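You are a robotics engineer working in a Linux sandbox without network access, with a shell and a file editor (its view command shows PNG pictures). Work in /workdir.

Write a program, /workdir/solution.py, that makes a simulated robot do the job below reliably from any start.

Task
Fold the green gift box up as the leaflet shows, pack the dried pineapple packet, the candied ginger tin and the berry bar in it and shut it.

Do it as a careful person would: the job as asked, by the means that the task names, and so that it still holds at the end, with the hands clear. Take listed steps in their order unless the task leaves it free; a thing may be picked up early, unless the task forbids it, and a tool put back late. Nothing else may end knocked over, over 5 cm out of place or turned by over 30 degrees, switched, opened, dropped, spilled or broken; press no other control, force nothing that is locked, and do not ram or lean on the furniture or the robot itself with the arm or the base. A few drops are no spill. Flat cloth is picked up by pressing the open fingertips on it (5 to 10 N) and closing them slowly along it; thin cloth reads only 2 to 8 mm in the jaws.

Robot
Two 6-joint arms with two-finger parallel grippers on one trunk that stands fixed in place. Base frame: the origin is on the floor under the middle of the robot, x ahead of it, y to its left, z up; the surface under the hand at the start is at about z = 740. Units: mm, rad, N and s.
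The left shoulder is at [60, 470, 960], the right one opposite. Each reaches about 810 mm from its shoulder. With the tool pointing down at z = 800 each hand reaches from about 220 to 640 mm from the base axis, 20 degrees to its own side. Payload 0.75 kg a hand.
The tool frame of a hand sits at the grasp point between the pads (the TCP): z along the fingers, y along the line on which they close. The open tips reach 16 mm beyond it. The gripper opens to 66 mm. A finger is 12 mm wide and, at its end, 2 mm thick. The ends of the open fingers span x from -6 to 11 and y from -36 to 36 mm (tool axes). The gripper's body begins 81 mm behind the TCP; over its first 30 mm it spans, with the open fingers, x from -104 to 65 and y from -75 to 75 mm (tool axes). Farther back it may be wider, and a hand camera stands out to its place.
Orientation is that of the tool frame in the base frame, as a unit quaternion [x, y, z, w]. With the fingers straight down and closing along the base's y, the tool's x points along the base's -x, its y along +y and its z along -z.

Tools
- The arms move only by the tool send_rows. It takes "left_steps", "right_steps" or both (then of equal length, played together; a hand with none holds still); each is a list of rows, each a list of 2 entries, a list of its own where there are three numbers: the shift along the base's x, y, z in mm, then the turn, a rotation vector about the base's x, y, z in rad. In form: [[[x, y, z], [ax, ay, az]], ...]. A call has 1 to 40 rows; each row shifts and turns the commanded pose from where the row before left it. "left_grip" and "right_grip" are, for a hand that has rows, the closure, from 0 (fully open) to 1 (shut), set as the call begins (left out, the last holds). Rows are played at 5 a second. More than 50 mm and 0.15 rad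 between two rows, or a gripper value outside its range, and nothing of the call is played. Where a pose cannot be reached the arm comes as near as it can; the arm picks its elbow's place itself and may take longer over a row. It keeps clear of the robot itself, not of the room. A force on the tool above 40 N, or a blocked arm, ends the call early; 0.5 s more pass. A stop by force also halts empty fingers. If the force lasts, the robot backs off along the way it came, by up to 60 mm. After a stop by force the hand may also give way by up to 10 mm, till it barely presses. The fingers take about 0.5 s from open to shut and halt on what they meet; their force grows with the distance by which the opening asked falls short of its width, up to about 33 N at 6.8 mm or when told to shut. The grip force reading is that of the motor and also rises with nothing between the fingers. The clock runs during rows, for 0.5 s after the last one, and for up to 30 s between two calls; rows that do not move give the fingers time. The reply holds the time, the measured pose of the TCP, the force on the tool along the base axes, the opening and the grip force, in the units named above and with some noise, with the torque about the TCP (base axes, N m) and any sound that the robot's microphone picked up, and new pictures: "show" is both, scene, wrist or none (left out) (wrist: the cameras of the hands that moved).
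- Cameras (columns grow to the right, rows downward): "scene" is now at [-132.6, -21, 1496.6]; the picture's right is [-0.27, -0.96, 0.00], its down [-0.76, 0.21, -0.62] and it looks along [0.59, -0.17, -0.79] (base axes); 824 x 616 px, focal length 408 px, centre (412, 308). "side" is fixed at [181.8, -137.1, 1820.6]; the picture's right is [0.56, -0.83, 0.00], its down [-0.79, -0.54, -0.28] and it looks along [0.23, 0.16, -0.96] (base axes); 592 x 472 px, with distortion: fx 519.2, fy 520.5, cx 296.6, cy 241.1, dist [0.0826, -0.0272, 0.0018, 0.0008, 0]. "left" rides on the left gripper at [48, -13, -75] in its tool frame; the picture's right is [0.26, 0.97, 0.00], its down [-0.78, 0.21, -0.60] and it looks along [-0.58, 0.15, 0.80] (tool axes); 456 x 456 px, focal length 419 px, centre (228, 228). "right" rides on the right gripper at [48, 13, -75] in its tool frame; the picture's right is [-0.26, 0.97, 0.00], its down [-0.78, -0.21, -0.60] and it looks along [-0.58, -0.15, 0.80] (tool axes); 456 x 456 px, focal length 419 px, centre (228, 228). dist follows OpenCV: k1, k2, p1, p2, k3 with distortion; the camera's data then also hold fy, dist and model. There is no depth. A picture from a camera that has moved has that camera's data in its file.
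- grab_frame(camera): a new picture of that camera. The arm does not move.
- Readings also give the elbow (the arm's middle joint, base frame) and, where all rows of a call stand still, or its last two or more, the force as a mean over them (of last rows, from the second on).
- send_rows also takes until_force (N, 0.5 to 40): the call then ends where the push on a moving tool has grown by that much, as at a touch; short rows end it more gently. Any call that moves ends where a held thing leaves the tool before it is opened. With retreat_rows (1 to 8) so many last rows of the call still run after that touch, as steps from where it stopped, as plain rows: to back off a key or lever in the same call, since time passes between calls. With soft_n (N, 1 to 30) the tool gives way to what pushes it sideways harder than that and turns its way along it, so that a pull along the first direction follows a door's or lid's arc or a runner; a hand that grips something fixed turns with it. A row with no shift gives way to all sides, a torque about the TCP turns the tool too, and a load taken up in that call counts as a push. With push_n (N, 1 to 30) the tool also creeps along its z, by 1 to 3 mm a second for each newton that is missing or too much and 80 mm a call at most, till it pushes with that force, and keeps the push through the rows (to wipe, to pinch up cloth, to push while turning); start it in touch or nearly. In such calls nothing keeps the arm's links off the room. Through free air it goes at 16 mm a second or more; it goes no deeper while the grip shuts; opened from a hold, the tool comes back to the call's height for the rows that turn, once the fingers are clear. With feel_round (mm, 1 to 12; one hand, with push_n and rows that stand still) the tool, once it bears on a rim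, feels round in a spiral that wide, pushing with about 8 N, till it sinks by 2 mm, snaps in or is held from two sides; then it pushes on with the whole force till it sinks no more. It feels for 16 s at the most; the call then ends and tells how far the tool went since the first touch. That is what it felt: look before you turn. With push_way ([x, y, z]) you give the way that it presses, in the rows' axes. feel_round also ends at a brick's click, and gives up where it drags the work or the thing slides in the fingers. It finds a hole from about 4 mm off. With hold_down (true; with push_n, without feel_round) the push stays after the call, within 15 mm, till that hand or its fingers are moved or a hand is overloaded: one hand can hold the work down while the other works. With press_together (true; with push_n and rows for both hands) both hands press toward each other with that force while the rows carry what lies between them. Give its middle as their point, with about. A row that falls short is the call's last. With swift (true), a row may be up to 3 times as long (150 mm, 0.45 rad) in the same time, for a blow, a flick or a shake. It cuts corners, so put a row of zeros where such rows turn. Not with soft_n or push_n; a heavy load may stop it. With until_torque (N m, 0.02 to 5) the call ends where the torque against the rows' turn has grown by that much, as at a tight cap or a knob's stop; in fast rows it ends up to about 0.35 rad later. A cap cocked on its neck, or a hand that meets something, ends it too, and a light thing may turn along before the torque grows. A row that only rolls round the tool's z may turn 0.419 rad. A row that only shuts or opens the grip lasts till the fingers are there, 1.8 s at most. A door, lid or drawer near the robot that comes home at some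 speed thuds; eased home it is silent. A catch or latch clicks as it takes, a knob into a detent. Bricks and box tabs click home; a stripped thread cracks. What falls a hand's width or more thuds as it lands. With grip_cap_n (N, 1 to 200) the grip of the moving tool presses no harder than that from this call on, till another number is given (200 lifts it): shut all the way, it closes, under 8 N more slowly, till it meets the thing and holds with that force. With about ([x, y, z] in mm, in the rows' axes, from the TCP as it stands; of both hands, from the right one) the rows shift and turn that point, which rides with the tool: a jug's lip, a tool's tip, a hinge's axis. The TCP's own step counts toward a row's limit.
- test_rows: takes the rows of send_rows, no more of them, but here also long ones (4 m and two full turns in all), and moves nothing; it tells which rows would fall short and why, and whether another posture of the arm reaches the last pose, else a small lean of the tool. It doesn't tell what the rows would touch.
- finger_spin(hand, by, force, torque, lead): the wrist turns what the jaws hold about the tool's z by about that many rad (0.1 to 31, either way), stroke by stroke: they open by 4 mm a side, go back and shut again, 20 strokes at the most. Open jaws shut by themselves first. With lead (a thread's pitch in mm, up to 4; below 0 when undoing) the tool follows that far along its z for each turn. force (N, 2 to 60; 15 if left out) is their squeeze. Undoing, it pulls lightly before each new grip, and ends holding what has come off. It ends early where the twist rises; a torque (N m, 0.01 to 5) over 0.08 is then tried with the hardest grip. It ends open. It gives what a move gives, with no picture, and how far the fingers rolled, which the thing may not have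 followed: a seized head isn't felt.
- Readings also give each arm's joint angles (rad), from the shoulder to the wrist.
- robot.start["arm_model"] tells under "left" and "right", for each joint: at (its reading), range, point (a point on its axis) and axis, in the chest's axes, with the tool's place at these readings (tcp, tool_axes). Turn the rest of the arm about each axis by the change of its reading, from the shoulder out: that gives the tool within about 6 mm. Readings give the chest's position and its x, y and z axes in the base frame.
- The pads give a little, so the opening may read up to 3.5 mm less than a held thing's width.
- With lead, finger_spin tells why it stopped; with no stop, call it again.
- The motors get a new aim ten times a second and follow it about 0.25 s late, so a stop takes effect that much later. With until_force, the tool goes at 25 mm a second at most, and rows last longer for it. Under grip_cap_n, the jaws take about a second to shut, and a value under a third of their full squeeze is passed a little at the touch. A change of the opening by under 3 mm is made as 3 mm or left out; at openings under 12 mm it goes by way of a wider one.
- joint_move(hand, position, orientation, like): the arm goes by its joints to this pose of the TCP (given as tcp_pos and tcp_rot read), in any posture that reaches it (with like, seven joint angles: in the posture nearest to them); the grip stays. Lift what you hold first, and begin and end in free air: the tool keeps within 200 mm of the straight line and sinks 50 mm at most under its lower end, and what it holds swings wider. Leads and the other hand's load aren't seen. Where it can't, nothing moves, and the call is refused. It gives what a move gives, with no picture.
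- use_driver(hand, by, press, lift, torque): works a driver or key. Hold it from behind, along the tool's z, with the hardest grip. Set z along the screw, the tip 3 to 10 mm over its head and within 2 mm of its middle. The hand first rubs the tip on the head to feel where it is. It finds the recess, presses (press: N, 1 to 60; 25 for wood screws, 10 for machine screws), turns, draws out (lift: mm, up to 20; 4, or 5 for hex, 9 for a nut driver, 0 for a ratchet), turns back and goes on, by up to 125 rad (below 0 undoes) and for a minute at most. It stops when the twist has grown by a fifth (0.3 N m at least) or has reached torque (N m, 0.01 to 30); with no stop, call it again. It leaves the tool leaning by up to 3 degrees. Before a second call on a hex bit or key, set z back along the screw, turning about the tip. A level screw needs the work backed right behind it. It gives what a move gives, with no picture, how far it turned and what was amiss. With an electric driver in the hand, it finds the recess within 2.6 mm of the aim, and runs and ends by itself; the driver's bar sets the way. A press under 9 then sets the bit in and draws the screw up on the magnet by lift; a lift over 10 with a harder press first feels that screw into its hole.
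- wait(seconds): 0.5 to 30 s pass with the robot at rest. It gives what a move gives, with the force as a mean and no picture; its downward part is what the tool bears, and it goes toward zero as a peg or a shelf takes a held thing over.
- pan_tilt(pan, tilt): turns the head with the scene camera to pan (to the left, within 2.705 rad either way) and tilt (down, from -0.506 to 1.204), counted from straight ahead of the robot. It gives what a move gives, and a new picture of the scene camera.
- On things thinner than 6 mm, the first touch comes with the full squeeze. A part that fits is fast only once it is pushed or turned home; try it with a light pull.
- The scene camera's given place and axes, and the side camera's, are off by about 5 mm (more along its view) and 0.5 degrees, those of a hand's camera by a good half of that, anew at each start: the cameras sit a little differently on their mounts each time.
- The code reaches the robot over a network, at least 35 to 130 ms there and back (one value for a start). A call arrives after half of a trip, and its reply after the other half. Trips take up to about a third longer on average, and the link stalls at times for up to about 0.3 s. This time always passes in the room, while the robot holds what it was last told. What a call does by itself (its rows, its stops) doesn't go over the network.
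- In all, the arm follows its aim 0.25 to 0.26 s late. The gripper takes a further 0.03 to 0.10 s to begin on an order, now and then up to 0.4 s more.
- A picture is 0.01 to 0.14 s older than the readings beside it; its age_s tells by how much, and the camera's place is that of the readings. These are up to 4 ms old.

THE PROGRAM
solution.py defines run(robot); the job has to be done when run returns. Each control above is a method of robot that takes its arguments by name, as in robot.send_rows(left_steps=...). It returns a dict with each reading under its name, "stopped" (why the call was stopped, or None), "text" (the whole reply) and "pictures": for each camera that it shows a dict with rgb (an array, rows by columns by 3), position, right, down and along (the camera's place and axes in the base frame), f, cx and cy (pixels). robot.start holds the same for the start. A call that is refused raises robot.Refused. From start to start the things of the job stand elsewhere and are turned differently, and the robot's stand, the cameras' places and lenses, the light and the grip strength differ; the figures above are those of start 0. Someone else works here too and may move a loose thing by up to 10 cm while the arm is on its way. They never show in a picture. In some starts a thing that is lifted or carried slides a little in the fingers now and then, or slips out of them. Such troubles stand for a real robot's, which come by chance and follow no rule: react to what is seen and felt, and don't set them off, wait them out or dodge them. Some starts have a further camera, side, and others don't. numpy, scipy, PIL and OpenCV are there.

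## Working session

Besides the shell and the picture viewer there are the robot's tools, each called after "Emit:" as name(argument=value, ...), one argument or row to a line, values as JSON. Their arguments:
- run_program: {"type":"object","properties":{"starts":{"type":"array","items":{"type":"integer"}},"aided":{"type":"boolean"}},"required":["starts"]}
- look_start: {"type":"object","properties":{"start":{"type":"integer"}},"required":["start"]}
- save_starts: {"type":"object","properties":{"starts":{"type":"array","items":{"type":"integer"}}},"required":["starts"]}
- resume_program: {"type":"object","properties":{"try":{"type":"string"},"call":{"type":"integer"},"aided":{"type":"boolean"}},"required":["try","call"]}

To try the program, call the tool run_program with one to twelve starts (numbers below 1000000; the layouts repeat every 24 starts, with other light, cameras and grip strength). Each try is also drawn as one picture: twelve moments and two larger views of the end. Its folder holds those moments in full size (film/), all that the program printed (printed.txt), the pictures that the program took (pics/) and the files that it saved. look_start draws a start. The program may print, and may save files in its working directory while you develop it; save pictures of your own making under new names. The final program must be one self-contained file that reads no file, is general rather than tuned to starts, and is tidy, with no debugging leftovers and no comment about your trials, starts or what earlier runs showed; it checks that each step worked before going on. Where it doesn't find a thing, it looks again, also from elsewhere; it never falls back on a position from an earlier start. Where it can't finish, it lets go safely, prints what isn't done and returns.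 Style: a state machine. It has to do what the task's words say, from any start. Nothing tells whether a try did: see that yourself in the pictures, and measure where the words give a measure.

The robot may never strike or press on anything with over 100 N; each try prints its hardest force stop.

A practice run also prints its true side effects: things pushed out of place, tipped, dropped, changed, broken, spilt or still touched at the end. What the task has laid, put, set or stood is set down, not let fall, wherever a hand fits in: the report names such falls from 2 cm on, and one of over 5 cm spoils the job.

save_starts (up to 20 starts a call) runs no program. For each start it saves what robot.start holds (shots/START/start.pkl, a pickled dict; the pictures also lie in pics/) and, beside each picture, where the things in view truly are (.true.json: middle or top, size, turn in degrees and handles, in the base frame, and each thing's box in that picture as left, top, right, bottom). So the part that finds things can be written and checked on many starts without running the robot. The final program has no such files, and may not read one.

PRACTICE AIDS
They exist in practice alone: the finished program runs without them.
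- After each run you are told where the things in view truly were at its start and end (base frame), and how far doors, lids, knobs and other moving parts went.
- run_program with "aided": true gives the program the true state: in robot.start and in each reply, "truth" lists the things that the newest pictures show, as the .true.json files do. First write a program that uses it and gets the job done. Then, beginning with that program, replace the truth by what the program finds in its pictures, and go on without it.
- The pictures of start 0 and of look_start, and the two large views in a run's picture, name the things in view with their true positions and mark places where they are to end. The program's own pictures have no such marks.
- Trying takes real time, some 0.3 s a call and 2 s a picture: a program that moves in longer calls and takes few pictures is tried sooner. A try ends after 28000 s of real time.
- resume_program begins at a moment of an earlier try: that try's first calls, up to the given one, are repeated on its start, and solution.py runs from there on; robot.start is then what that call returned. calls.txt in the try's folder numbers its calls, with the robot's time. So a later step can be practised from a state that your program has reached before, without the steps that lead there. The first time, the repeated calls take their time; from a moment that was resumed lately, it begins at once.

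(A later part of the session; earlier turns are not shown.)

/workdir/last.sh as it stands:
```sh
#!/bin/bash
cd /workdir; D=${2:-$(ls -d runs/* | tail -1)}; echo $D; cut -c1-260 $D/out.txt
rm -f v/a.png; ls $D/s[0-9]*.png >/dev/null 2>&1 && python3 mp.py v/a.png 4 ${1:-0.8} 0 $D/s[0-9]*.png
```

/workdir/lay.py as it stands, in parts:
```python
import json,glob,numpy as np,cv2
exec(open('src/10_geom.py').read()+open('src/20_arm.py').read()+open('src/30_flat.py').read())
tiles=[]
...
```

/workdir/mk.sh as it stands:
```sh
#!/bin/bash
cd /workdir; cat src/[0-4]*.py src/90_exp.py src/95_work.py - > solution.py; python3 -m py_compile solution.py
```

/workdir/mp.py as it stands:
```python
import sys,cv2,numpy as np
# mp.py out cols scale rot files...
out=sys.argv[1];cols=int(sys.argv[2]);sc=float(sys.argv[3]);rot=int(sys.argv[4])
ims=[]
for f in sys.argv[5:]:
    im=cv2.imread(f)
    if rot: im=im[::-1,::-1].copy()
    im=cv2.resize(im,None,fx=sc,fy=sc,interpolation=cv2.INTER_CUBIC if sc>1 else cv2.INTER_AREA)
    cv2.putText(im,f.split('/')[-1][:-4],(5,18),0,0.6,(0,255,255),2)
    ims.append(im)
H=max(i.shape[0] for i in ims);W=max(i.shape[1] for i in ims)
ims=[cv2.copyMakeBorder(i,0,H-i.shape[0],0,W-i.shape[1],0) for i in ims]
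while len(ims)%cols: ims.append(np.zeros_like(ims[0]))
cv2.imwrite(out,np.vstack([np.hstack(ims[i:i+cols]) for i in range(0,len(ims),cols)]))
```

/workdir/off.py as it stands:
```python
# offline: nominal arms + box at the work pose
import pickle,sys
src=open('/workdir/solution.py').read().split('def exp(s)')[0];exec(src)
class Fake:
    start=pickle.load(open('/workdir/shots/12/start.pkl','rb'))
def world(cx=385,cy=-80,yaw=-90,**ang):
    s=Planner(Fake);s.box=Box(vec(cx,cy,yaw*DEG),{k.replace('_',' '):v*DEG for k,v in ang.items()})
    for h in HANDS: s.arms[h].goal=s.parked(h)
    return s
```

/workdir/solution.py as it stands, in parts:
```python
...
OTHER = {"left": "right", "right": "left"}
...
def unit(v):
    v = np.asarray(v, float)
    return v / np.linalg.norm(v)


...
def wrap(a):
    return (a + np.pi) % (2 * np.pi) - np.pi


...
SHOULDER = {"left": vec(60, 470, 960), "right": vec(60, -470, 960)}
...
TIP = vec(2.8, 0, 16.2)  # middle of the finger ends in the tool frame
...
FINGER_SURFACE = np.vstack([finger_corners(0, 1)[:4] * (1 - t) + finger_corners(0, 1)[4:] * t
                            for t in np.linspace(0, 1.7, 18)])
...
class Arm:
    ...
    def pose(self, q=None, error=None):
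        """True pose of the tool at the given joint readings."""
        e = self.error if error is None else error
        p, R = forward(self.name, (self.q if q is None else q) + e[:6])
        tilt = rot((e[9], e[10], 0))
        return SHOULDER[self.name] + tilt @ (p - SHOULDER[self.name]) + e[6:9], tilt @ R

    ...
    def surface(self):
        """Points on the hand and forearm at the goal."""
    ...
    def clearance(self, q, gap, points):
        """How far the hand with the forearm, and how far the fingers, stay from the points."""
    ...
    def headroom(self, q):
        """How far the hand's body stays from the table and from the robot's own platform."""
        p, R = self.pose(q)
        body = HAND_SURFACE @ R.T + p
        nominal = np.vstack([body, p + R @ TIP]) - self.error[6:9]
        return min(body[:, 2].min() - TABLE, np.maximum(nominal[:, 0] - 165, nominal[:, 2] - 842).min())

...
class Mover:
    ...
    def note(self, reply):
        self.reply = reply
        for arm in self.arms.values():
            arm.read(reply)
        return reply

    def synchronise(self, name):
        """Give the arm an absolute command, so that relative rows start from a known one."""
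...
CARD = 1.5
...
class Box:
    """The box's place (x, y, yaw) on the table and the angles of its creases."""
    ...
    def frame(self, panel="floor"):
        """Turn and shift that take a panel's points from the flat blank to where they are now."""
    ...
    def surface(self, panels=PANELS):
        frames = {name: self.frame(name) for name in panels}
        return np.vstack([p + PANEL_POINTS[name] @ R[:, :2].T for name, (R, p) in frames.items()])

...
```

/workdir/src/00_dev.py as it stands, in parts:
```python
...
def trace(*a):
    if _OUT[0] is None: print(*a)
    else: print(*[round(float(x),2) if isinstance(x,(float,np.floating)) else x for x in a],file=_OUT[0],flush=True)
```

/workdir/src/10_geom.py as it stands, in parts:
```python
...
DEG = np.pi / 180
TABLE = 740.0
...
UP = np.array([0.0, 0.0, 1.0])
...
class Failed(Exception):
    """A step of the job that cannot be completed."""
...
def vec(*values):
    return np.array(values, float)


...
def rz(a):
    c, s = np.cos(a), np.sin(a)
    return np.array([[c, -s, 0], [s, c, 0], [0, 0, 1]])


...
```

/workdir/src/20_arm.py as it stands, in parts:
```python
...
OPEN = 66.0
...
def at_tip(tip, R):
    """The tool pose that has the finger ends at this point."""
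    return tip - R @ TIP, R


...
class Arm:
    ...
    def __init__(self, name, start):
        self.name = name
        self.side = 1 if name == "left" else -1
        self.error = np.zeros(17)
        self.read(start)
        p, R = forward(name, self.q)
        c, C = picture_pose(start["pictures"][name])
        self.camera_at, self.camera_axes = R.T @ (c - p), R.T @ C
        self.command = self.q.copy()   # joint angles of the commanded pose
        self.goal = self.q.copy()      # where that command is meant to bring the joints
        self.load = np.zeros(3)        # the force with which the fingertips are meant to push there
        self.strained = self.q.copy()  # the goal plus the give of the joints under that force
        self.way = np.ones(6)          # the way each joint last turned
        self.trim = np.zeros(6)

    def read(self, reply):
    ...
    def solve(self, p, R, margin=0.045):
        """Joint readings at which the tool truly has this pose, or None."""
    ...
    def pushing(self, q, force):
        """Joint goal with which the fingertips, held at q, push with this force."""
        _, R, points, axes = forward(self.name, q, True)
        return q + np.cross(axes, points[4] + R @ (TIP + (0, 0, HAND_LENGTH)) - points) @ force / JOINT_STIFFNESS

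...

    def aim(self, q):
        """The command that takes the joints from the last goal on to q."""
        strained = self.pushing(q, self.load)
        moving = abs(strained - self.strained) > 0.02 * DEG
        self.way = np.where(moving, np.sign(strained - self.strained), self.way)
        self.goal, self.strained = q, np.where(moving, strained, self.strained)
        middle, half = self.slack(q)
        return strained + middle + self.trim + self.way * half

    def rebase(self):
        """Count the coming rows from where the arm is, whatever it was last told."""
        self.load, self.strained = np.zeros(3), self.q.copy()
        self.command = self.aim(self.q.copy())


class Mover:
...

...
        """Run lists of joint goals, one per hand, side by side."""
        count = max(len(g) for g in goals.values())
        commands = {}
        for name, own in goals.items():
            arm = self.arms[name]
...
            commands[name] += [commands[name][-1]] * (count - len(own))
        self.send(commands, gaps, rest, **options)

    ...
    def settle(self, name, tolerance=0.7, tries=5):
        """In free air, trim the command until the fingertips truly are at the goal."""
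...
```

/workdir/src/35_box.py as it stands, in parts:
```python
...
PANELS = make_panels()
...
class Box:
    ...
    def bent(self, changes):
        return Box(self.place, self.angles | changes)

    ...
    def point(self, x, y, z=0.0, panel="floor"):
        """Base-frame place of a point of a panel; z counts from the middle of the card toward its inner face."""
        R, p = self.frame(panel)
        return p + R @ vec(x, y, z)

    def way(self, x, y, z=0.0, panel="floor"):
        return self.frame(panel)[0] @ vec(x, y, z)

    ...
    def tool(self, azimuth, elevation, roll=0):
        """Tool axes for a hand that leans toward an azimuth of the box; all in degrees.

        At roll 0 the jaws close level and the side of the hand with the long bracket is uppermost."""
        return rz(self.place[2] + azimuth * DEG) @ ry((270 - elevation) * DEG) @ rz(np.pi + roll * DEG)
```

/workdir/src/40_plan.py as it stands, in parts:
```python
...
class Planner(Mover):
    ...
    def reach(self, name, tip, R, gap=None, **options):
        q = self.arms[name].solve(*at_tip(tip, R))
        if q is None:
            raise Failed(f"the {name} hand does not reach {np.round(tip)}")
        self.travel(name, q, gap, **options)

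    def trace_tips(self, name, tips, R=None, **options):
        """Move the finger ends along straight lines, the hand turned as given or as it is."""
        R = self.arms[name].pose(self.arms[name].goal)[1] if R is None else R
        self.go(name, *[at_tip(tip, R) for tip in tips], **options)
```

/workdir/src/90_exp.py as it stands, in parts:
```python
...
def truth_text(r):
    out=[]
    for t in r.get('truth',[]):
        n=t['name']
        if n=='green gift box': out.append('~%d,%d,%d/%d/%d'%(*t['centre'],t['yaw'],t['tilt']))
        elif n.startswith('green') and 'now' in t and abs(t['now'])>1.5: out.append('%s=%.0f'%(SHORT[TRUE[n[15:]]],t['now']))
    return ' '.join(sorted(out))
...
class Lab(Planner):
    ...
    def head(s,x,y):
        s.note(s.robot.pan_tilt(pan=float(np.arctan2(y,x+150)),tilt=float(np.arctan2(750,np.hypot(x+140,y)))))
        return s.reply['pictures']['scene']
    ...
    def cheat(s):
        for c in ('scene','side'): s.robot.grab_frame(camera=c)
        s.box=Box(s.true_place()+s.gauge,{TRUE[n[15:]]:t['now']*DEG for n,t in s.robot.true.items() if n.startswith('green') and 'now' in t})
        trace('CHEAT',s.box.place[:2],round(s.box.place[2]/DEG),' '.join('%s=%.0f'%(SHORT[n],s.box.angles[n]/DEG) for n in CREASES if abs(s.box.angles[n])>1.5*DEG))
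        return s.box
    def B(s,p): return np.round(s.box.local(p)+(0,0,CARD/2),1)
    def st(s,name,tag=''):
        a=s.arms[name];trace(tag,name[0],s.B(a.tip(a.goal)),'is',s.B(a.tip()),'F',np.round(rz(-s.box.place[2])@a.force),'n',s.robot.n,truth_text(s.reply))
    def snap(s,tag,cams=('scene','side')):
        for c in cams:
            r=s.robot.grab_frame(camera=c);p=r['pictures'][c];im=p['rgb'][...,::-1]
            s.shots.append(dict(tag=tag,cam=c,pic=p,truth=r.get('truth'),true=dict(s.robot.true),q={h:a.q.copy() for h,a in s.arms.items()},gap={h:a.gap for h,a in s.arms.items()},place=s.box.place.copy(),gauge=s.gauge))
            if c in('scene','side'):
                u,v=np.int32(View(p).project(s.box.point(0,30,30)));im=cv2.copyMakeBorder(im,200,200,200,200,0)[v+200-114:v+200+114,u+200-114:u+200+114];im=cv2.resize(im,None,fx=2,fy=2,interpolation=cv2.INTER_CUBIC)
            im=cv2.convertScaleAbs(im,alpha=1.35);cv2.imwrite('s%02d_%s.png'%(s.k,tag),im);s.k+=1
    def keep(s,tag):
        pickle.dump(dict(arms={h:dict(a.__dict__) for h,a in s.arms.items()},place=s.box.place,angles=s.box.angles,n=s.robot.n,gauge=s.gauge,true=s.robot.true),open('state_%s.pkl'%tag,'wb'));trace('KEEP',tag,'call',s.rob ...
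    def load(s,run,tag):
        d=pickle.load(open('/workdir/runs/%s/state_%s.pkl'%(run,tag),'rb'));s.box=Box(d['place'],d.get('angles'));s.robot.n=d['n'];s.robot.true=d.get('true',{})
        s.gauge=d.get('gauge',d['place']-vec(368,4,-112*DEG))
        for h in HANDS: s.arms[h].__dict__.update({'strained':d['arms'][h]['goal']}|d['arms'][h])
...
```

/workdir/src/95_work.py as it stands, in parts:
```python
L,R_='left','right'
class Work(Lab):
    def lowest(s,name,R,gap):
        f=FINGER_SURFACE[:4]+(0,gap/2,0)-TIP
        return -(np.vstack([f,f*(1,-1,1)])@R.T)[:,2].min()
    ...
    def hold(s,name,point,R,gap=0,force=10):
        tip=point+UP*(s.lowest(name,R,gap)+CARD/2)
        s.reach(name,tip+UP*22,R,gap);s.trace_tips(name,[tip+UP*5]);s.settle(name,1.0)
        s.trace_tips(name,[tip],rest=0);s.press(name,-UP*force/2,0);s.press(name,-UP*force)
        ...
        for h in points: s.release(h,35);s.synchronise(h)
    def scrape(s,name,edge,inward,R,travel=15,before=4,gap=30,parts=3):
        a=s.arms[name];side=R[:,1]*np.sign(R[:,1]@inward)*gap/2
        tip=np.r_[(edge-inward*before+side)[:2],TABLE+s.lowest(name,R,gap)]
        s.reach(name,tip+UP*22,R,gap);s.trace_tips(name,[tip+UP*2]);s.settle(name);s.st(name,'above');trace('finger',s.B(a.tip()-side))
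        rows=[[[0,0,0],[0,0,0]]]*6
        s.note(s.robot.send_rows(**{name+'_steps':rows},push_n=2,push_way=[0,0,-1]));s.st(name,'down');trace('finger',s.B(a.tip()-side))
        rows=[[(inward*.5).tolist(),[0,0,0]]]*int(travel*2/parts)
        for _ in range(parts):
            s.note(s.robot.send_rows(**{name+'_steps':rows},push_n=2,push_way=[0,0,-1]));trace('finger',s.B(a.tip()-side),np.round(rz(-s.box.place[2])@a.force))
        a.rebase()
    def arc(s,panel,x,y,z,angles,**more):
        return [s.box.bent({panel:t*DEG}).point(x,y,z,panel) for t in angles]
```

Emit:
resume_program(
  try="026_start12",
  call=104,
  aided=true,
)

```text
start 12: the program ran to its end; ended at 253 s after 24 calls; force stops 0; side effects: giftbox is still touched; picture: runs/027_start12/film.png
truly, at the start (base frame, mm): green gift box middle [368.0, 4.0, 741.0], turned -112.0 degrees; dried pineapple packet middle [271.0, 241.0, 753.0], turned 171.0 degrees; green gift box inside top [371.0, 3.0, 742.0], turned -112.0 degrees; candied ginger tin middle [461.0, 250.0, 753.0], turned 5.0 degrees; berry bar middle [565.0, 259.0, 750.0], turned 122.0 degrees; lamp post middle [531.0, 348.0, 835.0], turned -90.0 degrees; lamp post middle [531.0, 402.0, 835.0], turned -90.0 degrees; green gift box right outer wall middle [326.0, -99.0, 741.0], turned to -0.0 degrees (shut 90.0, open 0.0); kale marker middle [415.0, 375.0, 775.0], turned -90.0 degrees; basil marker middle [465.0, 375.0, 775.0], turned -90.0 degrees; green gift box right wall top middle [316.0, -124.0, 741.0], turned to -0.0 degrees (shut 90.0, open 0.0); green gift box back wall middle [438.0, -24.0, 741.0], turned to -0.0 degrees (shut 90.0, open 0.0); green gift box right back ear middle [398.0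, -121.0, 741.0], turned to 0.0 degrees (shut 90.0, open 0.0); green gift box front wall middle [297.0, 32.0, 741.0], turned to 0.0 degrees (shut 90.0, open 0.0); green gift box right front ear middle [259.0, -66.0, 741.0], turned to -0.0 degrees (shut 90.0, open 0.0); chard marker middle [365.0, 375.0, 775.0], turned -90.0 degrees
truly, at the end (base frame, mm): green gift box middle [383.0, -32.0, 741.0], turned -171.0 degrees; dried pineapple packet middle [271.0, 241.0, 753.0], turned 171.0 degrees; green gift box inside top [384.0, -36.0, 742.0], turned -171.0 degrees; candied ginger tin middle [461.0, 250.0, 753.0], turned 5.0 degrees; berry bar middle [565.0, 259.0, 750.0], turned 122.0 degrees; green gift box front wall middle [372.0, 43.0, 741.0], turned to 0.5 degrees (shut 90.0, open 0.0); green gift box back wall middle [395.0, -107.0, 741.0], turned to 0.1 degrees (shut 90.0, open 0.0); green gift box left outer wall middle [493.0, -15.0, 741.0], turned to 0.0 degrees (shut 90.0, open 0.0); green gift box right outer wall middle [274.0, -49.0, 741.0], turned to 0.1 degrees (shut 90.0, open 0.0); green gift box left front ear middle [476.0, 58.0, 741.0], turned to 0.4 degrees (shut 90.0, open 0.0); green gift box right front ear middle [268.0, 26.0, 741.0], turned to 0.4 degrees (shut 90.0, open 0.0); green gift box left back ear middle [499.0, -89.0, 741.0], turned to 0.6 degrees (shut 90.0, open 0.0); green gift box right back ear middle [290.0, -121.0, 741.0], turned to 0.6 degrees (shut 90.0, open 0.0); green gift box left wall top middle [520.0, -11.0, 741.0], turned to 0.6 degrees (shut 90.0, open 0.0); green gift box right wall top middle [247.0, -53.0, 741.0], turned to 0.4 degrees (shut 90.0, open 0.0); green gift box left inner wall middle [546.0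, -7.0, 741.0], turned to -0.0 degrees (shut 90.0, open 0.0)
truly, parts that move: green gift box right outer wall turns from 90 (shut) to 0 (open) degrees: -0 at the start, -0 to 0.1 on the way, 0.1 at the end; green gift box right wall top turns from 90 (shut) to 0 (open) degrees: -0 at the start, -0 to 0.5 on the way, 0.4 at the end; green gift box back wall turns from 90 (shut) to 0 (open) degrees: -0 at the start, -0 to 3.9 on the way, 0.1 at the end; green gift box right back ear turns from 90 (shut) to 0 (open) degrees: 0 at the start, 0 to 0.6 on the way, 0.6 at the end; green gift box front wall turns from 90 (shut) to 0 (open) degrees: 0 at the start, 0 to 0.5 on the way, 0.5 at the end; green gift box right front ear turns from 90 (shut) to 0 (open) degrees: -0 at the start, -0 to 0.5 on the way, 0.4 at the end; green gift box right lid wing turns from 90 (shut) to 0 (open) degrees: 0.6 at the start, 0.6 to 0.6 on the way, 0.6 at the end; green gift box left outer wall turns from 90 (shut) to 0 (open) degrees: 0 at the start, 0 to 0 on the way, 0 at the end
```

```bash
cd /workdir; ./last.sh
```

```text
runs/027_start12
CHEAT [389.77 -22.79] -171 
above r [  0.  234.5   6.4] is [ -0.1 234.7   6.9] F [-1. -0. -2.] n 113 ~384,-33,741/-171/0
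finger [ -0.1 249.2   3. ]
down r [  0.  234.5   6.4] is [ -3.3 234.3   7.7] F [ 1.  1. -1.] n 114 ~384,-33,741/-171/0
finger [ -3.3 248.8   3.8]
finger [ -5.5 246.6  -0.5] [6. 2. 7.]
finger [ -5.3 244.9  -0.4] [5. 2. 6.]
finger [ -5.8 244.6  -0.4] [4. 4. 3.]
finger [ -6.4 243.9  -0.5] [5. 6. 3.]
to 1 r [ -6.4 229.4   6.8] is [ -6.3 229.4   3.6] F [ 2.  4. -1.] n 119 ~384,-32,741/-171/0
to 3 r [ -6.4 229.2  13.6] is [ -5.4 229.3   5.2] F [-3.  4. -3.] n 120 ~383,-32,741/-171/0
to 10 r [ -6.4 226.5  37.2] is [ -4.6 227.7  29.1] F [-1.  4. -2.] n 121 B=4 Lid=5 ~383,-32,741/-171/0
to 20 r [ -6.4 217.7  69.9] is [ -0.3 207.4  61.4] F [ 0. -0. -2.] n 122 ~383,-32,741/-171/0
to 35 r [ -6.4 194.3 114.9] is [ -0.5 183.1 106.5] F [ 1. -1. -2.] n 123 ~383,-32,741/-171/0
to 50 r [ -6.4 160.  152.3] is [ -0.5 149.2 144.5] F [-1.  1. -2.] n 124 ~383,-32,741/-171/0
to 70 r [ -6.4 101.5 186.1] is [  0.1  90.7 178.2] F [ 4.  2. -0.] n 125 ~383,-32,741/-171/0
to 90 r [ -6.4  35.  197.8] is [ -1.3  23.2 190.4] F [ 3.  3. -0.] n 126 ~383,-32,741/-171/0
```

```bash
cd /workdir; python3 - <<'E'
p='src/20_arm.py';s=open(p).read()
s=s.replace('''    def play(self, goals, gaps=None, rest=1, **options):
        """Run lists of joint goals, one per hand, side by side."""''','''    def play(self, goals, gaps=None, rest=1, loads=None, **options):
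        """Run lists of joint goals, one per hand, side by side; loads lists the push at each goal."""''')
s=s.replace('''            commands[name] = [arm.command] + [arm.aim(q) for q in own]
''','''            pushes = (loads or {}).get(name, [arm.load] * len(own))
            commands[name] = [arm.command] + [arm.aim(q, push) for q, push in zip(own, pushes)]
''')
s=s.replace('''    def aim(self, q):
        """The command that takes the joints from the last goal on to q."""
        strained = self.pushing(q, self.load)
''','''    def aim(self, q, load=(0, 0, 0)):
        """The command that takes the joints from the last goal on to q, pushing with the load."""
        self.load = np.array(load, float)
        strained = self.pushing(q, self.load)
''')
s=s.replace("self.load, self.strained = np.zeros(3), self.q.copy()","self.strained = self.q.copy()")
open(p,'w').write(s)
p='src/95_work.py';s=open(p).read()
a=s.index('    def scrape(');b=s.index('    def arc(')
s=s[:a]+'''    def stroke(s,name,R,steps,**k):
        """steps: (tip, load)"""
        a=s.arms[name];G=[a.solve(*at_tip(t,R)) for t,_ in steps]
        if any(q is None for q in G): raise Failed('out of reach')
        s.play({name:G},loads={name:[l for _,l in steps]},**k)
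    def scoop(s,name,panel,x,y,R,P=10,upto=90,gap=30,before=3,parts=None):
        a=s.arms[name];b=s.box;out=PANELS[panel][2];inward=-b.way(*out,0,panel)
        side=R[:,1]*np.sign(R[:,1]@inward)*gap/2;edge=b.point(x,y,0,panel)
        tip=np.r_[(edge-inward*before+side)[:2],TABLE+s.lowest(name,R,gap)]
        def say(t): trace('  ',t,'finger',s.B(a.tip()-side),'F',np.round(rz(-b.place[2])@a.force),truth_text(s.reply))
        s.reach(name,tip+UP*22,R,gap);s.trace_tips(name,[tip+UP*3]);s.settle(name);say('above')
        s.stroke(name,R,[(tip,0*UP),(tip,-3*UP),(tip,-6*UP)],rest=1);say('down')
        tip[2]=a.tip()[2];tip=tip+inward*before
        s.stroke(name,R,[(tip,-3*UP+inward*P*t) for t in np.linspace(0,1,6)],rest=0);say('slid')
        off=tip-edge;steps=[]
        for t in [0,3,7,12,18]+list(range(26,upto+1,8)):
            c=b.bent({panel:t*DEG});steps.append((c.point(x,y,0,panel)+off,-P*c.way(*out,0,panel)+min(t/10,1)*2.5*c.way(0,0,1,panel)))
        for i,j in zip([0]+(parts or []),(parts or [])+[None]): s.stroke(name,R,steps[i:j],rest=0);say('lift')
        s.stroke(name,R,[(steps[-1][0]+UP*5,0*UP),(steps[-1][0]+UP*20-inward*15,0*UP)]);say('off')
'''+s[b:]
open(p,'w').write(s)
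E
./mk.sh <<'E'
def exp(s):
    s.load('025_start12','drag');s.head(400,-150);b=s.cheat()
    s.hold(L,b.point(0,120),b.tool(-80,50,0),OPEN,17);s.st(L,'hold');s.head(400,-250)
    s.keep('hold')
    s.scoop(R_,'tuck',0,245,b.tool(90,75,90),parts=[5])
    s.cheat();s.snap('scr');s.keep('end')
E
```

```text
(no output)
```

Emit:
resume_program(
  try="025_start12",
  call=95,
  aided=true,
)

```text
start 12: the program ran to its end; ended at 231 s after 24 calls; force stops 0; side effects: giftbox lid is still touched; picture: runs/028_start12/film.png
truly, at the start (base frame, mm): green gift box middle [368.0, 4.0, 741.0], turned -112.0 degrees; dried pineapple packet middle [271.0, 241.0, 753.0], turned 171.0 degrees; green gift box inside top [371.0, 3.0, 742.0], turned -112.0 degrees; candied ginger tin middle [461.0, 250.0, 753.0], turned 5.0 degrees; berry bar middle [565.0, 259.0, 750.0], turned 122.0 degrees; lamp post middle [531.0, 348.0, 835.0], turned -90.0 degrees; lamp post middle [531.0, 402.0, 835.0], turned -90.0 degrees; green gift box right outer wall middle [326.0, -99.0, 741.0], turned to -0.0 degrees (shut 90.0, open 0.0); kale marker middle [415.0, 375.0, 775.0], turned -90.0 degrees; basil marker middle [465.0, 375.0, 775.0], turned -90.0 degrees; green gift box right wall top middle [316.0, -124.0, 741.0], turned to -0.0 degrees (shut 90.0, open 0.0); green gift box back wall middle [438.0, -24.0, 741.0], turned to -0.0 degrees (shut 90.0, open 0.0); green gift box right back ear middle [398.0, -121.0, 741.0], turned to 0.0 degrees (shut 90.0, open 0.0); green gift box front wall middle [297.0, 32.0, 741.0], turned to 0.0 degrees (shut 90.0, open 0.0); green gift box right front ear middle [259.0, -66.0, 741.0], turned to -0.0 degrees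 (shut 90.0, open 0.0); chard marker middle [365.0, 375.0, 775.0], turned -90.0 degrees
truly, at the end (base frame, mm): green gift box middle [383.0, -31.0, 741.0], turned -171.0 degrees; dried pineapple packet middle [271.0, 241.0, 753.0], turned 171.0 degrees; green gift box inside top [384.0, -34.0, 742.0], turned -171.0 degrees; candied ginger tin middle [461.0, 250.0, 753.0], turned 5.0 degrees; berry bar middle [565.0, 259.0, 750.0], turned 122.0 degrees; green gift box lid middle [406.0, -180.0, 741.0], turned to 0.1 degrees (shut 90.0, open 0.0); green gift box back wall middle [395.0, -106.0, 741.0], turned to -0.1 degrees (shut 90.0, open 0.0); green gift box tuck flap middle [416.0, -248.0, 752.0], turned to 29.1 degrees (shut 90.0, open 0.0); green gift box left lid wing middle [501.0, -167.0, 741.0], turned to 0.5 degrees (shut 90.0, open 0.0); green gift box right lid wing middle [312.0, -196.0, 741.0], turned to 0.6 degrees (shut 90.0, open 0.0); green gift box left back ear middle [498.0, -88.0, 741.0], turned to 0.7 degrees (shut 90.0, open 0.0); green gift box right back ear middle [290.0, -120.0, 741.0], turned to 0.6 degrees (shut 90.0, open 0.0); green gift box left outer wall middle [493.0, -14.0, 741.0], turned to -0.0 degrees (shut 90.0, open 0.0); green gift box right outer wall middle [273.0, -47.0, 741.0], turned to 0.0 degrees (shut 90.0, open 0.0); green gift box left wall top middle [520.0, -9.0, 741.0], turned to 0.6 degrees (shut 90.0, open 0.0); green gift box right wall top middle [246.0, -52.0, 741.0], turned to 0.5 degrees (shut 90.0, open 0.0)
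truly, parts that move: green gift box right outer wall turns from 90 (shut) to 0 (open) degrees: -0 at the start, -0 to -0 on the way, 0 at the end; green gift box right wall top turns from 90 (shut) to 0 (open) degrees: -0 at the start, -0 to 0.5 on the way, 0.5 at the end; green gift box back wall turns from 90 (shut) to 0 (open) degrees: -0 at the start, -0.1 to -0 on the way, -0.1 at the end; green gift box right back ear turns from 90 (shut) to 0 (open) degrees: 0 at the start, 0 to 0.6 on the way, 0.6 at the end; green gift box front wall turns from 90 (shut) to 0 (open) degrees: 0 at the start, 0 to 0 on the way, 0 at the end; green gift box right front ear turns from 90 (shut) to 0 (open) degrees: -0 at the start, -0 to -0 on the way, -0 at the end; green gift box right lid wing turns from 90 (shut) to 0 (open) degrees: 0.6 at the start, 0.6 to 0.6 on the way, 0.6 at the end; green gift box lid turns from 90 (shut) to 0 (open) degrees: 0 at the start, 0 to 0.2 on the way, 0.1 at the end
```

```bash
cd /workdir; ./last.sh
```

```text
runs/028_start12
CHEAT [389.77 -23.79] -171 
hold l [  0.  120.    4.9] is [ -1.1 119.5   5.2] F [-4. 11. 20.] n 105 ~383,-32,741/-171/0
KEEP hold call 106
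   above finger [  0.3 248.3   3.4] F [3. 0. 0.] ~383,-32,741/-171/0
   down finger [  0.  249.6  -0.7] F [-0. -1.  9.] ~383,-32,741/-171/0
   slid finger [ -1.1 240.6   1.6] F [ 1. 12. -1.] ~383,-31,741/-171/0
   lift finger [ -1.4 238.6  13. ] F [ 1. 12. -1.] Tk=15 ~383,-31,741/-171/0
   NEAR 114 right {'hands': 6}
   lift finger [ -1.9 216.6  39.4] F [ 5.  9. 12.] Tk=61 ~383,-31,741/-171/0
   NEAR 115 right {'hands': 8}
   off finger [ -2.6 218.3  63. ] F [-4.  0. -1.] Tk=29 ~383,-31,741/-171/0
CHEAT [388.77 -20.79] -171 Tk=29
KEEP end call 119
```

```bash
cd /workdir; cat > src/95_work.py <<'E'
L,R_='left','right'
ZERO=np.zeros(3)
class Work(Lab):
    def lowest(s,R,gap):
        f=FINGER_SURFACE[:4]+(0,gap/2,0)-TIP
        return -(np.vstack([f,f*(1,-1,1)])@R.T)[:,2].min()
    def stroke(s,name,steps,gap=None,**k):
        """steps: (tip, R, load)"""
        a=s.arms[name];G=[a.solve(*at_tip(t,R)) for t,R,_ in steps]
        if any(q is None for q in G) or abs(np.diff([a.goal]+G,axis=0)).max()>1: raise Failed('out of reach %s'%[q is not None for q in G])
        s.play({name:G},None if gap is None else {name:gap},loads={name:[l for _,_,l in steps]},**k)
    def now(s,name):
        a=s.arms[name];return a.tip(a.goal),a.pose(a.goal)[1]
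    def hold(s,name,point,R,force=17):
        tip=point+UP*(s.lowest(R,0)+CARD/2)
        s.reach(name,tip+UP*22,R,0)
        s.stroke(name,[(tip+UP*h,R,-UP*f*force) for h,f in ((12,0),(5,0),(2,0),(0,0),(0,.3),(0,.6),(0,1))])
    def release(s,name,up=22):
        tip,R=s.now(name);load=s.arms[name].load*(1,1,0)
        s.stroke(name,[(tip,R,load),(tip+UP*up/2,R,load),(tip+UP*up,R,ZERO)])
    def leaning(s,name,tip,el,roll=0):
        d=SHOULDER[name]-tip
        return Box((0,0,0)).tool(np.arctan2(d[1],d[0])/DEG,el,roll)
    def drag(s,place,points,force=15,step=4):
        b=s.box;turn=wrap(place[2]-b.place[2]);n=1+int(max(np.linalg.norm(Box(place).point(*p)-b.point(*p)) for p in points.values())/step)
        boxes=[Box(np.r_[b.place[:2]+(place[:2]-b.place[:2])*t,b.place[2]+turn*t]) for t in np.linspace(0,1,n+1)]
        G={}
        for h,pt in points.items():
            for el in (88,75,60,50):
                R=s.leaning(h,b.point(*pt),el);up=UP*(s.lowest(R,0)+CARD/2)
                G[h]=[s.arms[h].solve(*at_tip(x.point(*pt)+up,R)) for x in boxes]
                if all(q is not None for q in G[h]): break
            s.hold(h,b.point(*pt),R,8)
        for h,pt in points.items(): s.arms[h].load=s.arms[h].load+0.3*force*unit(boxes[-1].point(*pt)-b.point(*pt))
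        s.play(G,rest=2,push_n=force,push_way=[0,0,-1])
        for h in points: s.release(h,35);s.synchronise(h)
    def scoop(s,name,panel,x,y,R,P=10,upto=90,gap=30,before=3):
        a=s.arms[name];b=s.box;out=PANELS[panel][2];inward=-b.way(*out,0,panel)
        side=R[:,1]*np.sign(R[:,1]@inward)*gap/2;edge=b.point(x,y,0,panel)
        tip=np.r_[(edge-inward*before+side)[:2],TABLE+s.lowest(R,gap)]
        def say(t): trace('  ',t,'finger',s.B(a.tip()-side),'F',np.round(rz(-b.place[2])@a.force),truth_text(s.reply))
        s.reach(name,tip+UP*22,R,gap);s.trace_tips(name,[tip+UP*3]);s.settle(name);say('above')
        s.stroke(name,[(tip,R,-UP*f) for f in (0,3,6)],rest=1);say('down')
        tip[2]=a.tip()[2];tip=tip+inward*before
        steps=[(tip,R,-3*UP+inward*P*t) for t in np.linspace(0,1,6)]
        off=tip-edge
        for t in [0,3,7,12,18]+list(range(26,upto+1,8)):
            c=b.bent({panel:t*DEG});steps.append((c.point(x,y,0,panel)+off,R,inward*np.interp(t,(12,30,60),(P,5,2))+min(t/10,1)*2.5*c.way(0,0,1,panel)))
        s.stroke(name,steps);say('lift')
        s.stroke(name,[(steps[-1][0]+UP*5,R,ZERO),(steps[-1][0]+UP*20-inward*15,R,ZERO)]);say('off')
    def sweep(s,name,panel,x,y,R,angles,dwell=4,behind=3,F=2.5):
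        b=s.box;steps=[]
        for t in angles:
            c=b.bent({panel:t*DEG});steps.append((c.point(x,y,-behind,panel),R,F*c.way(0,0,1,panel)*(t>b.angles[panel]/DEG+15)))
        s.stroke(name,steps);s.st(name,'  swept')
        if dwell: s.note(s.robot.wait(seconds=dwell))
E
python3 - <<'E'
exec(open('off.py').read().replace("src=open('/workdir/solution.py').read()","src=''.join(open('/workdir/src/'+f).read() for f in sorted(__import__('os').listdir('/workdir/src')))"))
def put(s,h,tip,R,gap=0):
    a=s.arms[h];q=a.solve(*at_tip(tip,R))
    if q is None: return 'X'
    a.goal=q;a.gap=gap;o=s.arms[OTHER[h]]
    return 'hands %d box %d/%d fixed %d'%(min(a.clearance(q,gap,o.surface())),*a.clearance(q,gap,s.box.surface()),a.headroom(q)),np.round(q,1)
s=world(395,-90);b=s.box
for roll in (90,-90):
  print('hold',put(s,L,b.point(0,42,2),b.tool(-170,50,roll)))
for roll in (90,-90):
  print('scoop',put(s,R_,b.point(25,-88,5),b.tool(-90,75,roll),30),put(s,R_,b.point(25,-36,54),b.tool(-90,75,roll),30))
  print('sweep',put(s,R_,b.point(25,-95,15),b.tool(-70,55,roll),0),put(s,R_,b.point(25,-14,20),b.tool(-70,55,roll),0))
for roll in (90,-90): print('hold lid',put(s,L,b.point(-45,140,2),b.tool(-150,50,roll)))
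for roll in (90,-90): print('scoop wing',put(s,R_,b.point(108,155,5),b.tool(0,75,roll),30),put(s,R_,b.point(62,155,48),b.tool(0,75,roll),30))
s=world(395,-90,front=93,right_wing=90);b=s.box
for roll in (90,-90): print('hold floor',put(s,L,b.point(-50,-22,2),b.tool(180,55,roll)))
for roll in (90,-90):
  for bk,ld in ((0,0),(30,0),(60,0),(100,-40),(155,-90)):
    s.box=c=b.bent({'back':bk*DEG,'lid':ld*DEG});R=c.frame('lid')[0]@b.frame()[0].T@b.tool(0,90,roll)
    print(roll,bk,put(s,R_,c.point(98,160,0,'right wing'),R,2))
E
```

```text
hold ('hands 287 box 28/1 fixed 29', array([-0.9,  1. ,  1. , -0.7,  0.5,  2.6]))
hold ('hands 287 box 28/1 fixed 29', array([-0.9,  1.1,  1. , -0.7,  0.5, -0.5]))
scoop ('hands 32 box 95/1 fixed 36', array([ 1.1,  0.6,  1.9, -0.4,  0.6,  3. ])) ('hands 23 box 132/43 fixed 88', array([ 1. ,  0.5,  1.8, -0.3,  0.8,  2.8]))
sweep ('hands 85 box 92/11 fixed 1', array([ 1.2,  0.5,  2.2, -1.5,  0.4, -2.5])) ('hands 34 box 58/16 fixed 57', array([ 1. ,  0.5,  2. , -1.4,  0.4, -2.8]))
scoop ('hands 28 box 95/1 fixed 36', array([ 1.1,  0.6,  1.9, -0.4,  0.6, -0.2])) ('hands 21 box 132/43 fixed 88', array([ 1. ,  0.5,  1.7, -0.3,  0.8, -0.4]))
sweep ('hands 83 box 90/11 fixed -4', array([ 1.2,  0.5,  2.1, -1.4,  0.5,  0.6])) ('hands 27 box 58/16 fixed 57', array([ 1. ,  0.5,  2. , -1.3,  0.4,  0.3]))
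hold lid ('hands 56 box 28/1 fixed 29', array([-0.8,  1.1,  0.9, -0.4,  0.5,  2.1]))
hold lid ('hands 97 box 29/1 fixed 29', array([-0.8,  1.1,  0.9, -0.4,  0.5, -1. ]))
scoop wing ('hands 100 box 93/2 fixed 80', array([0.4, 0.9, 1.2, 0.3, 1. , 0.3])) ('hands 66 box 128/39 fixed 123', array([0.5, 0.9, 1. , 0.3, 1.1, 0.4]))
scoop wing ('hands 99 box 92/2 fixed 80', array([ 0.4,  0.9,  1.2,  0.3,  1. , -2.9])) ('hands 64 box 128/38 fixed 123', array([ 0.5,  0.9,  1. ,  0.3,  1.1, -2.8]))
hold floor ('hands 345 box 26/-1 fixed 39', array([-0.9,  0.9,  1.4, -0.8,  0.5,  2.9]))
hold floor ('hands 345 box 24/1 fixed 39', array([-0.9,  0.9,  1.4, -0.8,  0.5, -0.3]))
90 0 ('hands 105 box 73/1 fixed 116', array([ 0.5,  1.1,  0.7, -0. ,  1.3,  0.5]))
90 30 ('hands 63 box 73/1 fixed 124', array([ 0.7,  0.6,  1.5, -0.6,  0.6,  1.1]))
90 60 ('hands 46 box 53/1 fixed 99', array([ 0.9,  0.5,  2. , -1.7,  0.8,  2.4]))
90 100 ('hands 48 box 55/1 fixed 94', array([ 1. ,  0.5,  2. , -1.7,  0.8,  2.4]))
90 155 ('hands 55 box 55/1 fixed 45', array([ 1.1,  0.5,  2.1, -1.8,  1. ,  2.6]))
-90 0 ('hands 92 box 73/1 fixed 116', array([ 0.6,  1. ,  0.8, -0. ,  1.3, -2.6]))
-90 30 ('hands 59 box 67/1 fixed 104', array([ 0.7,  0.6,  1.6, -0.6,  0.6, -2. ]))
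-90 60 ('hands 45 box 11/1 fixed 62', array([ 0.9,  0.5,  2. , -1.7,  0.8, -0.8]))
-90 100 ('hands 46 box 40/1 fixed 68', array([ 1. ,  0.5,  2.1, -1.7,  0.8, -0.7]))
-90 155 ('hands 55 box 58/1 fixed 28', array([ 1.1,  0.6,  2.1, -1.8,  1. , -0.5]))
```

```bash
cd /workdir; ./mk.sh <<'E'
def exp(s):
    s.load('007_start12','cal');s.head(400,-80);s.cheat();s.watch=False
    s.drag(vec(395,-90,-90*DEG),{R_:(120,20),L:(-120,-20)});b=s.cheat()
    if np.linalg.norm(b.place[:2]-(395,-90))>8 or abs(b.place[2]+90*DEG)>.05: s.drag(vec(395,-90,-90*DEG),{R_:(120,0),L:(-120,0)});b=s.cheat()
    s.watch=True
    s.hold(L,b.point(0,42),b.tool(-170,50,-90));s.st(L,'hold');s.keep('B')
    s.scoop(R_,'front',25,-101,b.tool(-90,75,-90));b=s.cheat()
    R=b.tool(-80,60,-90)
    s.reach(R_,b.point(25,-112,14),R,0);s.sweep(R_,'front',25,-92,R,range(20,161,10));s.trace_tips(R_,s.arc('front',25,-95,-3,(130,100,80,70)) if 0 else [b.point(25,-30,45),b.point(25,-75,60)]);b=s.cheat();s.snap('front');s.keep('front')
    s.release(L);s.hold(L,b.point(-45,140),b.tool(-150,50,-90));s.st(L,'hold')
    s.scoop(R_,'right wing',119.2,158,b.tool(0,75,90));b=s.cheat();s.keep('wing')
E
```

```text
(no output)
```

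Emit:
resume_program(
  try="007_start12",
  call=25,
  aided=true,
)

```text
start 12: the program ran to its end; ended at 134 s after 22 calls; force stops 1, the hardest at 40 N; side effects: giftbox is still touched; picture: runs/029_start12/film.png
truly, at the start (base frame, mm): green gift box middle [368.0, 4.0, 741.0], turned -112.0 degrees; dried pineapple packet middle [271.0, 241.0, 753.0], turned 171.0 degrees; green gift box inside top [371.0, 3.0, 742.0], turned -112.0 degrees; candied ginger tin middle [461.0, 250.0, 753.0], turned 5.0 degrees; berry bar middle [565.0, 259.0, 750.0], turned 122.0 degrees; lamp post middle [531.0, 348.0, 835.0], turned -90.0 degrees; lamp post middle [531.0, 402.0, 835.0], turned -90.0 degrees; green gift box right outer wall middle [326.0, -99.0, 741.0], turned to -0.0 degrees (shut 90.0, open 0.0); kale marker middle [415.0, 375.0, 775.0], turned -90.0 degrees; basil marker middle [465.0, 375.0, 775.0], turned -90.0 degrees; green gift box right wall top middle [316.0, -124.0, 741.0], turned to -0.0 degrees (shut 90.0, open 0.0); green gift box back wall middle [438.0, -24.0, 741.0], turned to -0.0 degrees (shut 90.0, open 0.0); green gift box right back ear middle [398.0, -121.0, 741.0], turned to 0.0 degrees (shut 90.0, open 0.0); green gift box front wall middle [297.0, 32.0, 741.0], turned to 0.0 degrees (shut 90.0, open 0.0); green gift box right front ear middle [259.0, -66.0, 741.0], turned to -0.0 degrees (shut 90.0, open 0.0); chard marker middle [365.0, 375.0, 775.0], turned -90.0 degrees
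truly, at the end (base frame, mm): green gift box middle [389.0, -104.0, 741.0], turned -88.0 degrees; dried pineapple packet middle [271.0, 241.0, 753.0], turned 171.0 degrees; green gift box inside top [393.0, -104.0, 742.0], turned -88.0 degrees; candied ginger tin middle [461.0, 250.0, 753.0], turned 5.0 degrees; berry bar middle [565.0, 259.0, 750.0], turned 122.0 degrees; green gift box front wall middle [314.0, -107.0, 741.0], turned to 0.2 degrees (shut 90.0, open 0.0); green gift box back wall middle [465.0, -101.0, 741.0], turned to 0.1 degrees (shut 90.0, open 0.0); green gift box right front ear middle [319.0, -212.0, 741.0], turned to 0.5 degrees (shut 90.0, open 0.0); green gift box left back ear middle [459.0, 4.0, 741.0], turned to 0.1 degrees (shut 90.0, open 0.0); green gift box lid middle [540.0, -98.0, 741.0], turned to -0.1 degrees (shut 90.0, open 0.0); green gift box left outer wall middle [385.0, 7.0, 741.0], turned to 0.4 degrees (shut 90.0, open 0.0); green gift box right back ear middle [468.0, -206.0, 741.0], turned to 0.5 degrees (shut 90.0, open 0.0); green gift box right outer wall middle [393.0, -215.0, 741.0], turned to 0.5 degrees (shut 90.0, open 0.0); green gift box left front ear middle [311.0, -1.0, 741.0], turned to 0.1 degrees (shut 90.0, open 0.0); green gift box left wall top middle [384.0, 34.0, 741.0], turned to 0.9 degrees (shut 90.0, open 0.0); green gift box left lid wing middle [538.0, -2.0, 741.0], turned to 0.0 degrees (shut 90.0, open 0.0)
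truly, parts that move: green gift box right outer wall turns from 90 (shut) to 0 (open) degrees: -0 at the start, -0.1 to 0.5 on the way, 0.5 at the end; green gift box right wall top turns from 90 (shut) to 0 (open) degrees: -0 at the start, -0 to 1 on the way, 1 at the end; green gift box back wall turns from 90 (shut) to 0 (open) degrees: -0 at the start, -0 to 0.2 on the way, 0.1 at the end; green gift box right back ear turns from 90 (shut) to 0 (open) degrees: 0 at the start, 0 to 0.5 on the way, 0.5 at the end; green gift box front wall turns from 90 (shut) to 0 (open) degrees: 0 at the start, 0 to 0.2 on the way, 0.2 at the end; green gift box right front ear turns from 90 (shut) to 0 (open) degrees: -0 at the start, -0 to 0.5 on the way, 0.5 at the end; green gift box right inner wall turns from 90 (shut) to 0 (open) degrees: -0 at the start, -0 to -0 on the way, -0 at the end; green gift box right lid wing turns from 90 (shut) to 0 (open) degrees: 0 at the start, 0 to 0 on the way, 0 at the end
```

```bash
cd /workdir; ./last.sh
```

```text
runs/029_start12
CHEAT [373.77  14.21] -112 
CHEAT [392.77 -95.79] -89 
hold l [-0.  42.   2.7] is [-1.8 42.2  1.9] F [10.  6. 18.] n 41 ~386,-104,741/-89/0
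KEEP B call 41
   above finger [  25. -104.    3.] F [0. 1. 1.] ~386,-104,741/-89/0
   down finger [  25.6 -104.9   -0.7] F [-2.  1.  6.] ~386,-104,741/-89/0
   TEXT 45 stops so far: 1, the hardest at 40 N
   TEXT 45 stopped in row 6 (left hand): the force on the tool passed its limit at 40 N (the readings are from after the stop); the commanded pose is now the measured one
 else {name:gap},loads={name:[l for _,_,l in steps]},**k)
    ~~~~~~^^^^^^^^^^^^^^^^^^^^^^^^^^^^^^^^^^^^^^^^^^^^^^^^^^^^^^^^^^^^^^^^^^^^^^^^^^^^^^^^^^^^^^
  File "solution.py", line 815, in play
    super().play(goals,gaps,*a,**k)
    ~~~~~~~~~~~~^^^^^^^^^^^^^^^^^^^
  File "solution.py", line 339, in play
    self.send(commands, gaps, rest, **options)
    ~~~~~~~~~^^^^^^^^^^^^^^^^^^^^^^^^^^^^^^^^^
  File "solution.py", line 360, in send
    raise Failed(f"a move was stopped: {reply['stopped']}")
<run_path>.Failed: a move was stopped: stopped in row 6 (left hand): the force on the tool passed its limit at 40 N (the readings are from after the stop); the commanded pose is now the measured one
```

```bash
cd /workdir; tail -8 runs/029_start12/calls.txt | cut -c1-900; ./mk.sh <<'E'
def exp(s):
    s.load('029_start12','B');s.head(400,-80);b=s.cheat()
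    R=b.tool(-90,75,-90);name=R_;a=s.arms[R_];inward=b.way(0,1);side=R[:,1]*np.sign(R[:,1]@inward)*15
    tip=np.r_[(b.point(25,-104)+side)[:2],TABLE+s.lowest(R,30)]
    s.reach(name,tip+UP*22,R,30);s.trace_tips(name,[tip+UP*3]);s.settle(name);s.st(L)
    s.stroke(name,[(tip,R,-UP*f) for f in (0,3,6)],rest=1);s.st(L)
    tip[2]=a.tip()[2];tip=tip+inward*3
    for P in (0,2,4,6,8,10):
        s.stroke(name,[(tip,R,-3*UP+inward*P)]);s.st(R_,P);s.st(L,'    ')
E
```

```text
40 122.5 s send_rows
41 124.8 s send_rows
42 129.3 s send_rows
43 130.3 s send_rows
44 131.8 s send_rows
45 133.5 s send_rows
46 133.6 s grab_frame
47 133.8 s grab_frame
```

Emit:
resume_program(
  try="029_start12",
  call=41,
  aided=true,
)

```text
start 12: the program ran to its end; ended at 142 s after 14 calls; force stops 0; side effects: giftbox is still touched; picture: runs/030_start12/film.png
truly, at the start (base frame, mm): green gift box middle [368.0, 4.0, 741.0], turned -112.0 degrees; dried pineapple packet middle [271.0, 241.0, 753.0], turned 171.0 degrees; green gift box inside top [371.0, 3.0, 742.0], turned -112.0 degrees; candied ginger tin middle [461.0, 250.0, 753.0], turned 5.0 degrees; berry bar middle [565.0, 259.0, 750.0], turned 122.0 degrees; lamp post middle [531.0, 348.0, 835.0], turned -90.0 degrees; lamp post middle [531.0, 402.0, 835.0], turned -90.0 degrees; green gift box right outer wall middle [326.0, -99.0, 741.0], turned to -0.0 degrees (shut 90.0, open 0.0); kale marker middle [415.0, 375.0, 775.0], turned -90.0 degrees; basil marker middle [465.0, 375.0, 775.0], turned -90.0 degrees; green gift box right wall top middle [316.0, -124.0, 741.0], turned to -0.0 degrees (shut 90.0, open 0.0); green gift box back wall middle [438.0, -24.0, 741.0], turned to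 -0.0 degrees (shut 90.0, open 0.0); green gift box right back ear middle [398.0, -121.0, 741.0], turned to 0.0 degrees (shut 90.0, open 0.0); green gift box front wall middle [297.0, 32.0, 741.0], turned to 0.0 degrees (shut 90.0, open 0.0); green gift box right front ear middle [259.0, -66.0, 741.0], turned to -0.0 degrees (shut 90.0, open 0.0); chard marker middle [365.0, 375.0, 775.0], turned -90.0 degrees
truly, at the end (base frame, mm): green gift box middle [387.0, -103.0, 741.0], turned -89.0 degrees; dried pineapple packet middle [271.0, 241.0, 753.0], turned 171.0 degrees; green gift box inside top [391.0, -103.0, 742.0], turned -89.0 degrees; candied ginger tin middle [461.0, 250.0, 753.0], turned 5.0 degrees; berry bar middle [565.0, 259.0, 750.0], turned 122.0 degrees; green gift box back wall middle [463.0, -102.0, 741.0], turned to 0.3 degrees (shut 90.0, open 0.0); green gift box front wall middle [312.0, -105.0, 741.0], turned to -0.0 degrees (shut 90.0, open 0.0); green gift box right front ear middle [315.0, -210.0, 741.0], turned to 0.0 degrees (shut 90.0, open 0.0); green gift box right outer wall middle [390.0, -214.0, 741.0], turned to 0.2 degrees (shut 90.0, open 0.0); green gift box lid middle [538.0, -100.0, 741.0], turned to -0.2 degrees (shut 90.0, open 0.0); green gift box left outer wall middle [385.0, 8.0, 741.0], turned to 0.7 degrees (shut 90.0, open 0.0); green gift box right back ear middle [464.0, -207.0, 741.0], turned to 0.3 degrees (shut 90.0, open 0.0); green gift box right wall top middle [390.0, -241.0, 741.0], turned to 0.8 degrees (shut 90.0, open 0.0); green gift box left wall top middle [384.0, 35.0, 742.0], turned to 0.8 degrees (shut 90.0, open 0.0); green gift box left lid wing middle [538.0, -4.0, 741.0], turned to 0.0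 degrees (shut 90.0, open 0.0); green gift box left front ear middle [311.0, 1.0, 741.0], turned to 0.0 degrees (shut 90.0, open 0.0)
truly, parts that move: green gift box right outer wall turns from 90 (shut) to 0 (open) degrees: -0 at the start, -0.1 to 0.2 on the way, 0.2 at the end; green gift box right wall top turns from 90 (shut) to 0 (open) degrees: -0 at the start, -0 to 1 on the way, 0.8 at the end; green gift box back wall turns from 90 (shut) to 0 (open) degrees: -0 at the start, -0 to 0.3 on the way, 0.3 at the end; green gift box right back ear turns from 90 (shut) to 0 (open) degrees: 0 at the start, 0 to 0.3 on the way, 0.3 at the end; green gift box front wall turns from 90 (shut) to 0 (open) degrees: 0 at the start, -0.1 to 0.2 on the way, -0 at the end; green gift box right front ear turns from 90 (shut) to 0 (open) degrees: -0 at the start, -0 to 0.1 on the way, 0 at the end; green gift box right inner wall turns from 90 (shut) to 0 (open) degrees: -0 at the start, -0 to -0 on the way, -0 at the end; green gift box right lid wing turns from 90 (shut) to 0 (open) degrees: 0 at the start, 0 to 0 on the way, 0 at the end
```

```bash
cd /workdir; ./last.sh
```

```text
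runs/030_start12
CHEAT [391.77 -93.79] -89 
 l [ 2.  43.   2.7] is [-0.3 43.   1.4] F [ 6.  4. 21.] n 48 ~386,-104,741/-89/0
 l [ 2.  43.   2.7] is [-0.3 43.   1.4] F [ 7.  5. 20.] n 49 ~386,-104,741/-89/0
0 r [ 25.  -86.5   3.3] is [ 24.9 -90.3   3.6] F [ 4. -3.  7.] n 50 ~386,-104,741/-89/0
     l [ 2.  43.   2.7] is [-0.3 43.1  1.6] F [ 6.  5. 20.] n 50 ~386,-104,741/-89/0
2 r [ 25.  -86.5   3.3] is [ 24.8 -86.4   4.4] F [-1. -2. -1.] n 51 ~386,-104,741/-89/0
     l [ 2.  43.   2.7] is [-0.3 43.1  1.6] F [ 6.  4. 21.] n 51 ~386,-104,741/-89/0
4 r [ 25.  -86.5   3.3] is [ 24.5 -85.9   5. ] F [ 0. -5.  3.] n 52 ~386,-104,741/-89/0
     l [ 2.  43.   2.7] is [-0.4 43.1  1.6] F [ 8.  4. 18.] n 52 ~386,-104,741/-89/0
6 r [ 25.  -86.5   3.3] is [ 24.4 -85.3   5.3] F [ 1. -7. -1.] n 53 ~386,-104,741/-89/0
     l [ 2.  43.   2.7] is [-0.5 43.2  1.6] F [ 7.  5. 20.] n 53 ~386,-104,741/-89/0
8 r [ 25.  -86.5   3.3] is [ 35.4 -66.4   7. ] F [ 1.  1. -2.] n 54 ~387,-103,741/-89/0
     l [ 2.  43.   2.7] is [-1.4 43.8  1.5] F [ 4.  4. 20.] n 54 ~387,-103,741/-89/0
10 r [ 25.  -86.5   3.3] is [ 34.4 -61.9   8.8] F [ 0.  0. -1.] n 55 ~387,-103,741/-89/0
     l [ 2.  43.   2.7] is [-1.4 43.8  1.4] F [ 6.  3. 22.] n 55 ~387,-103,741/-89/0
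```

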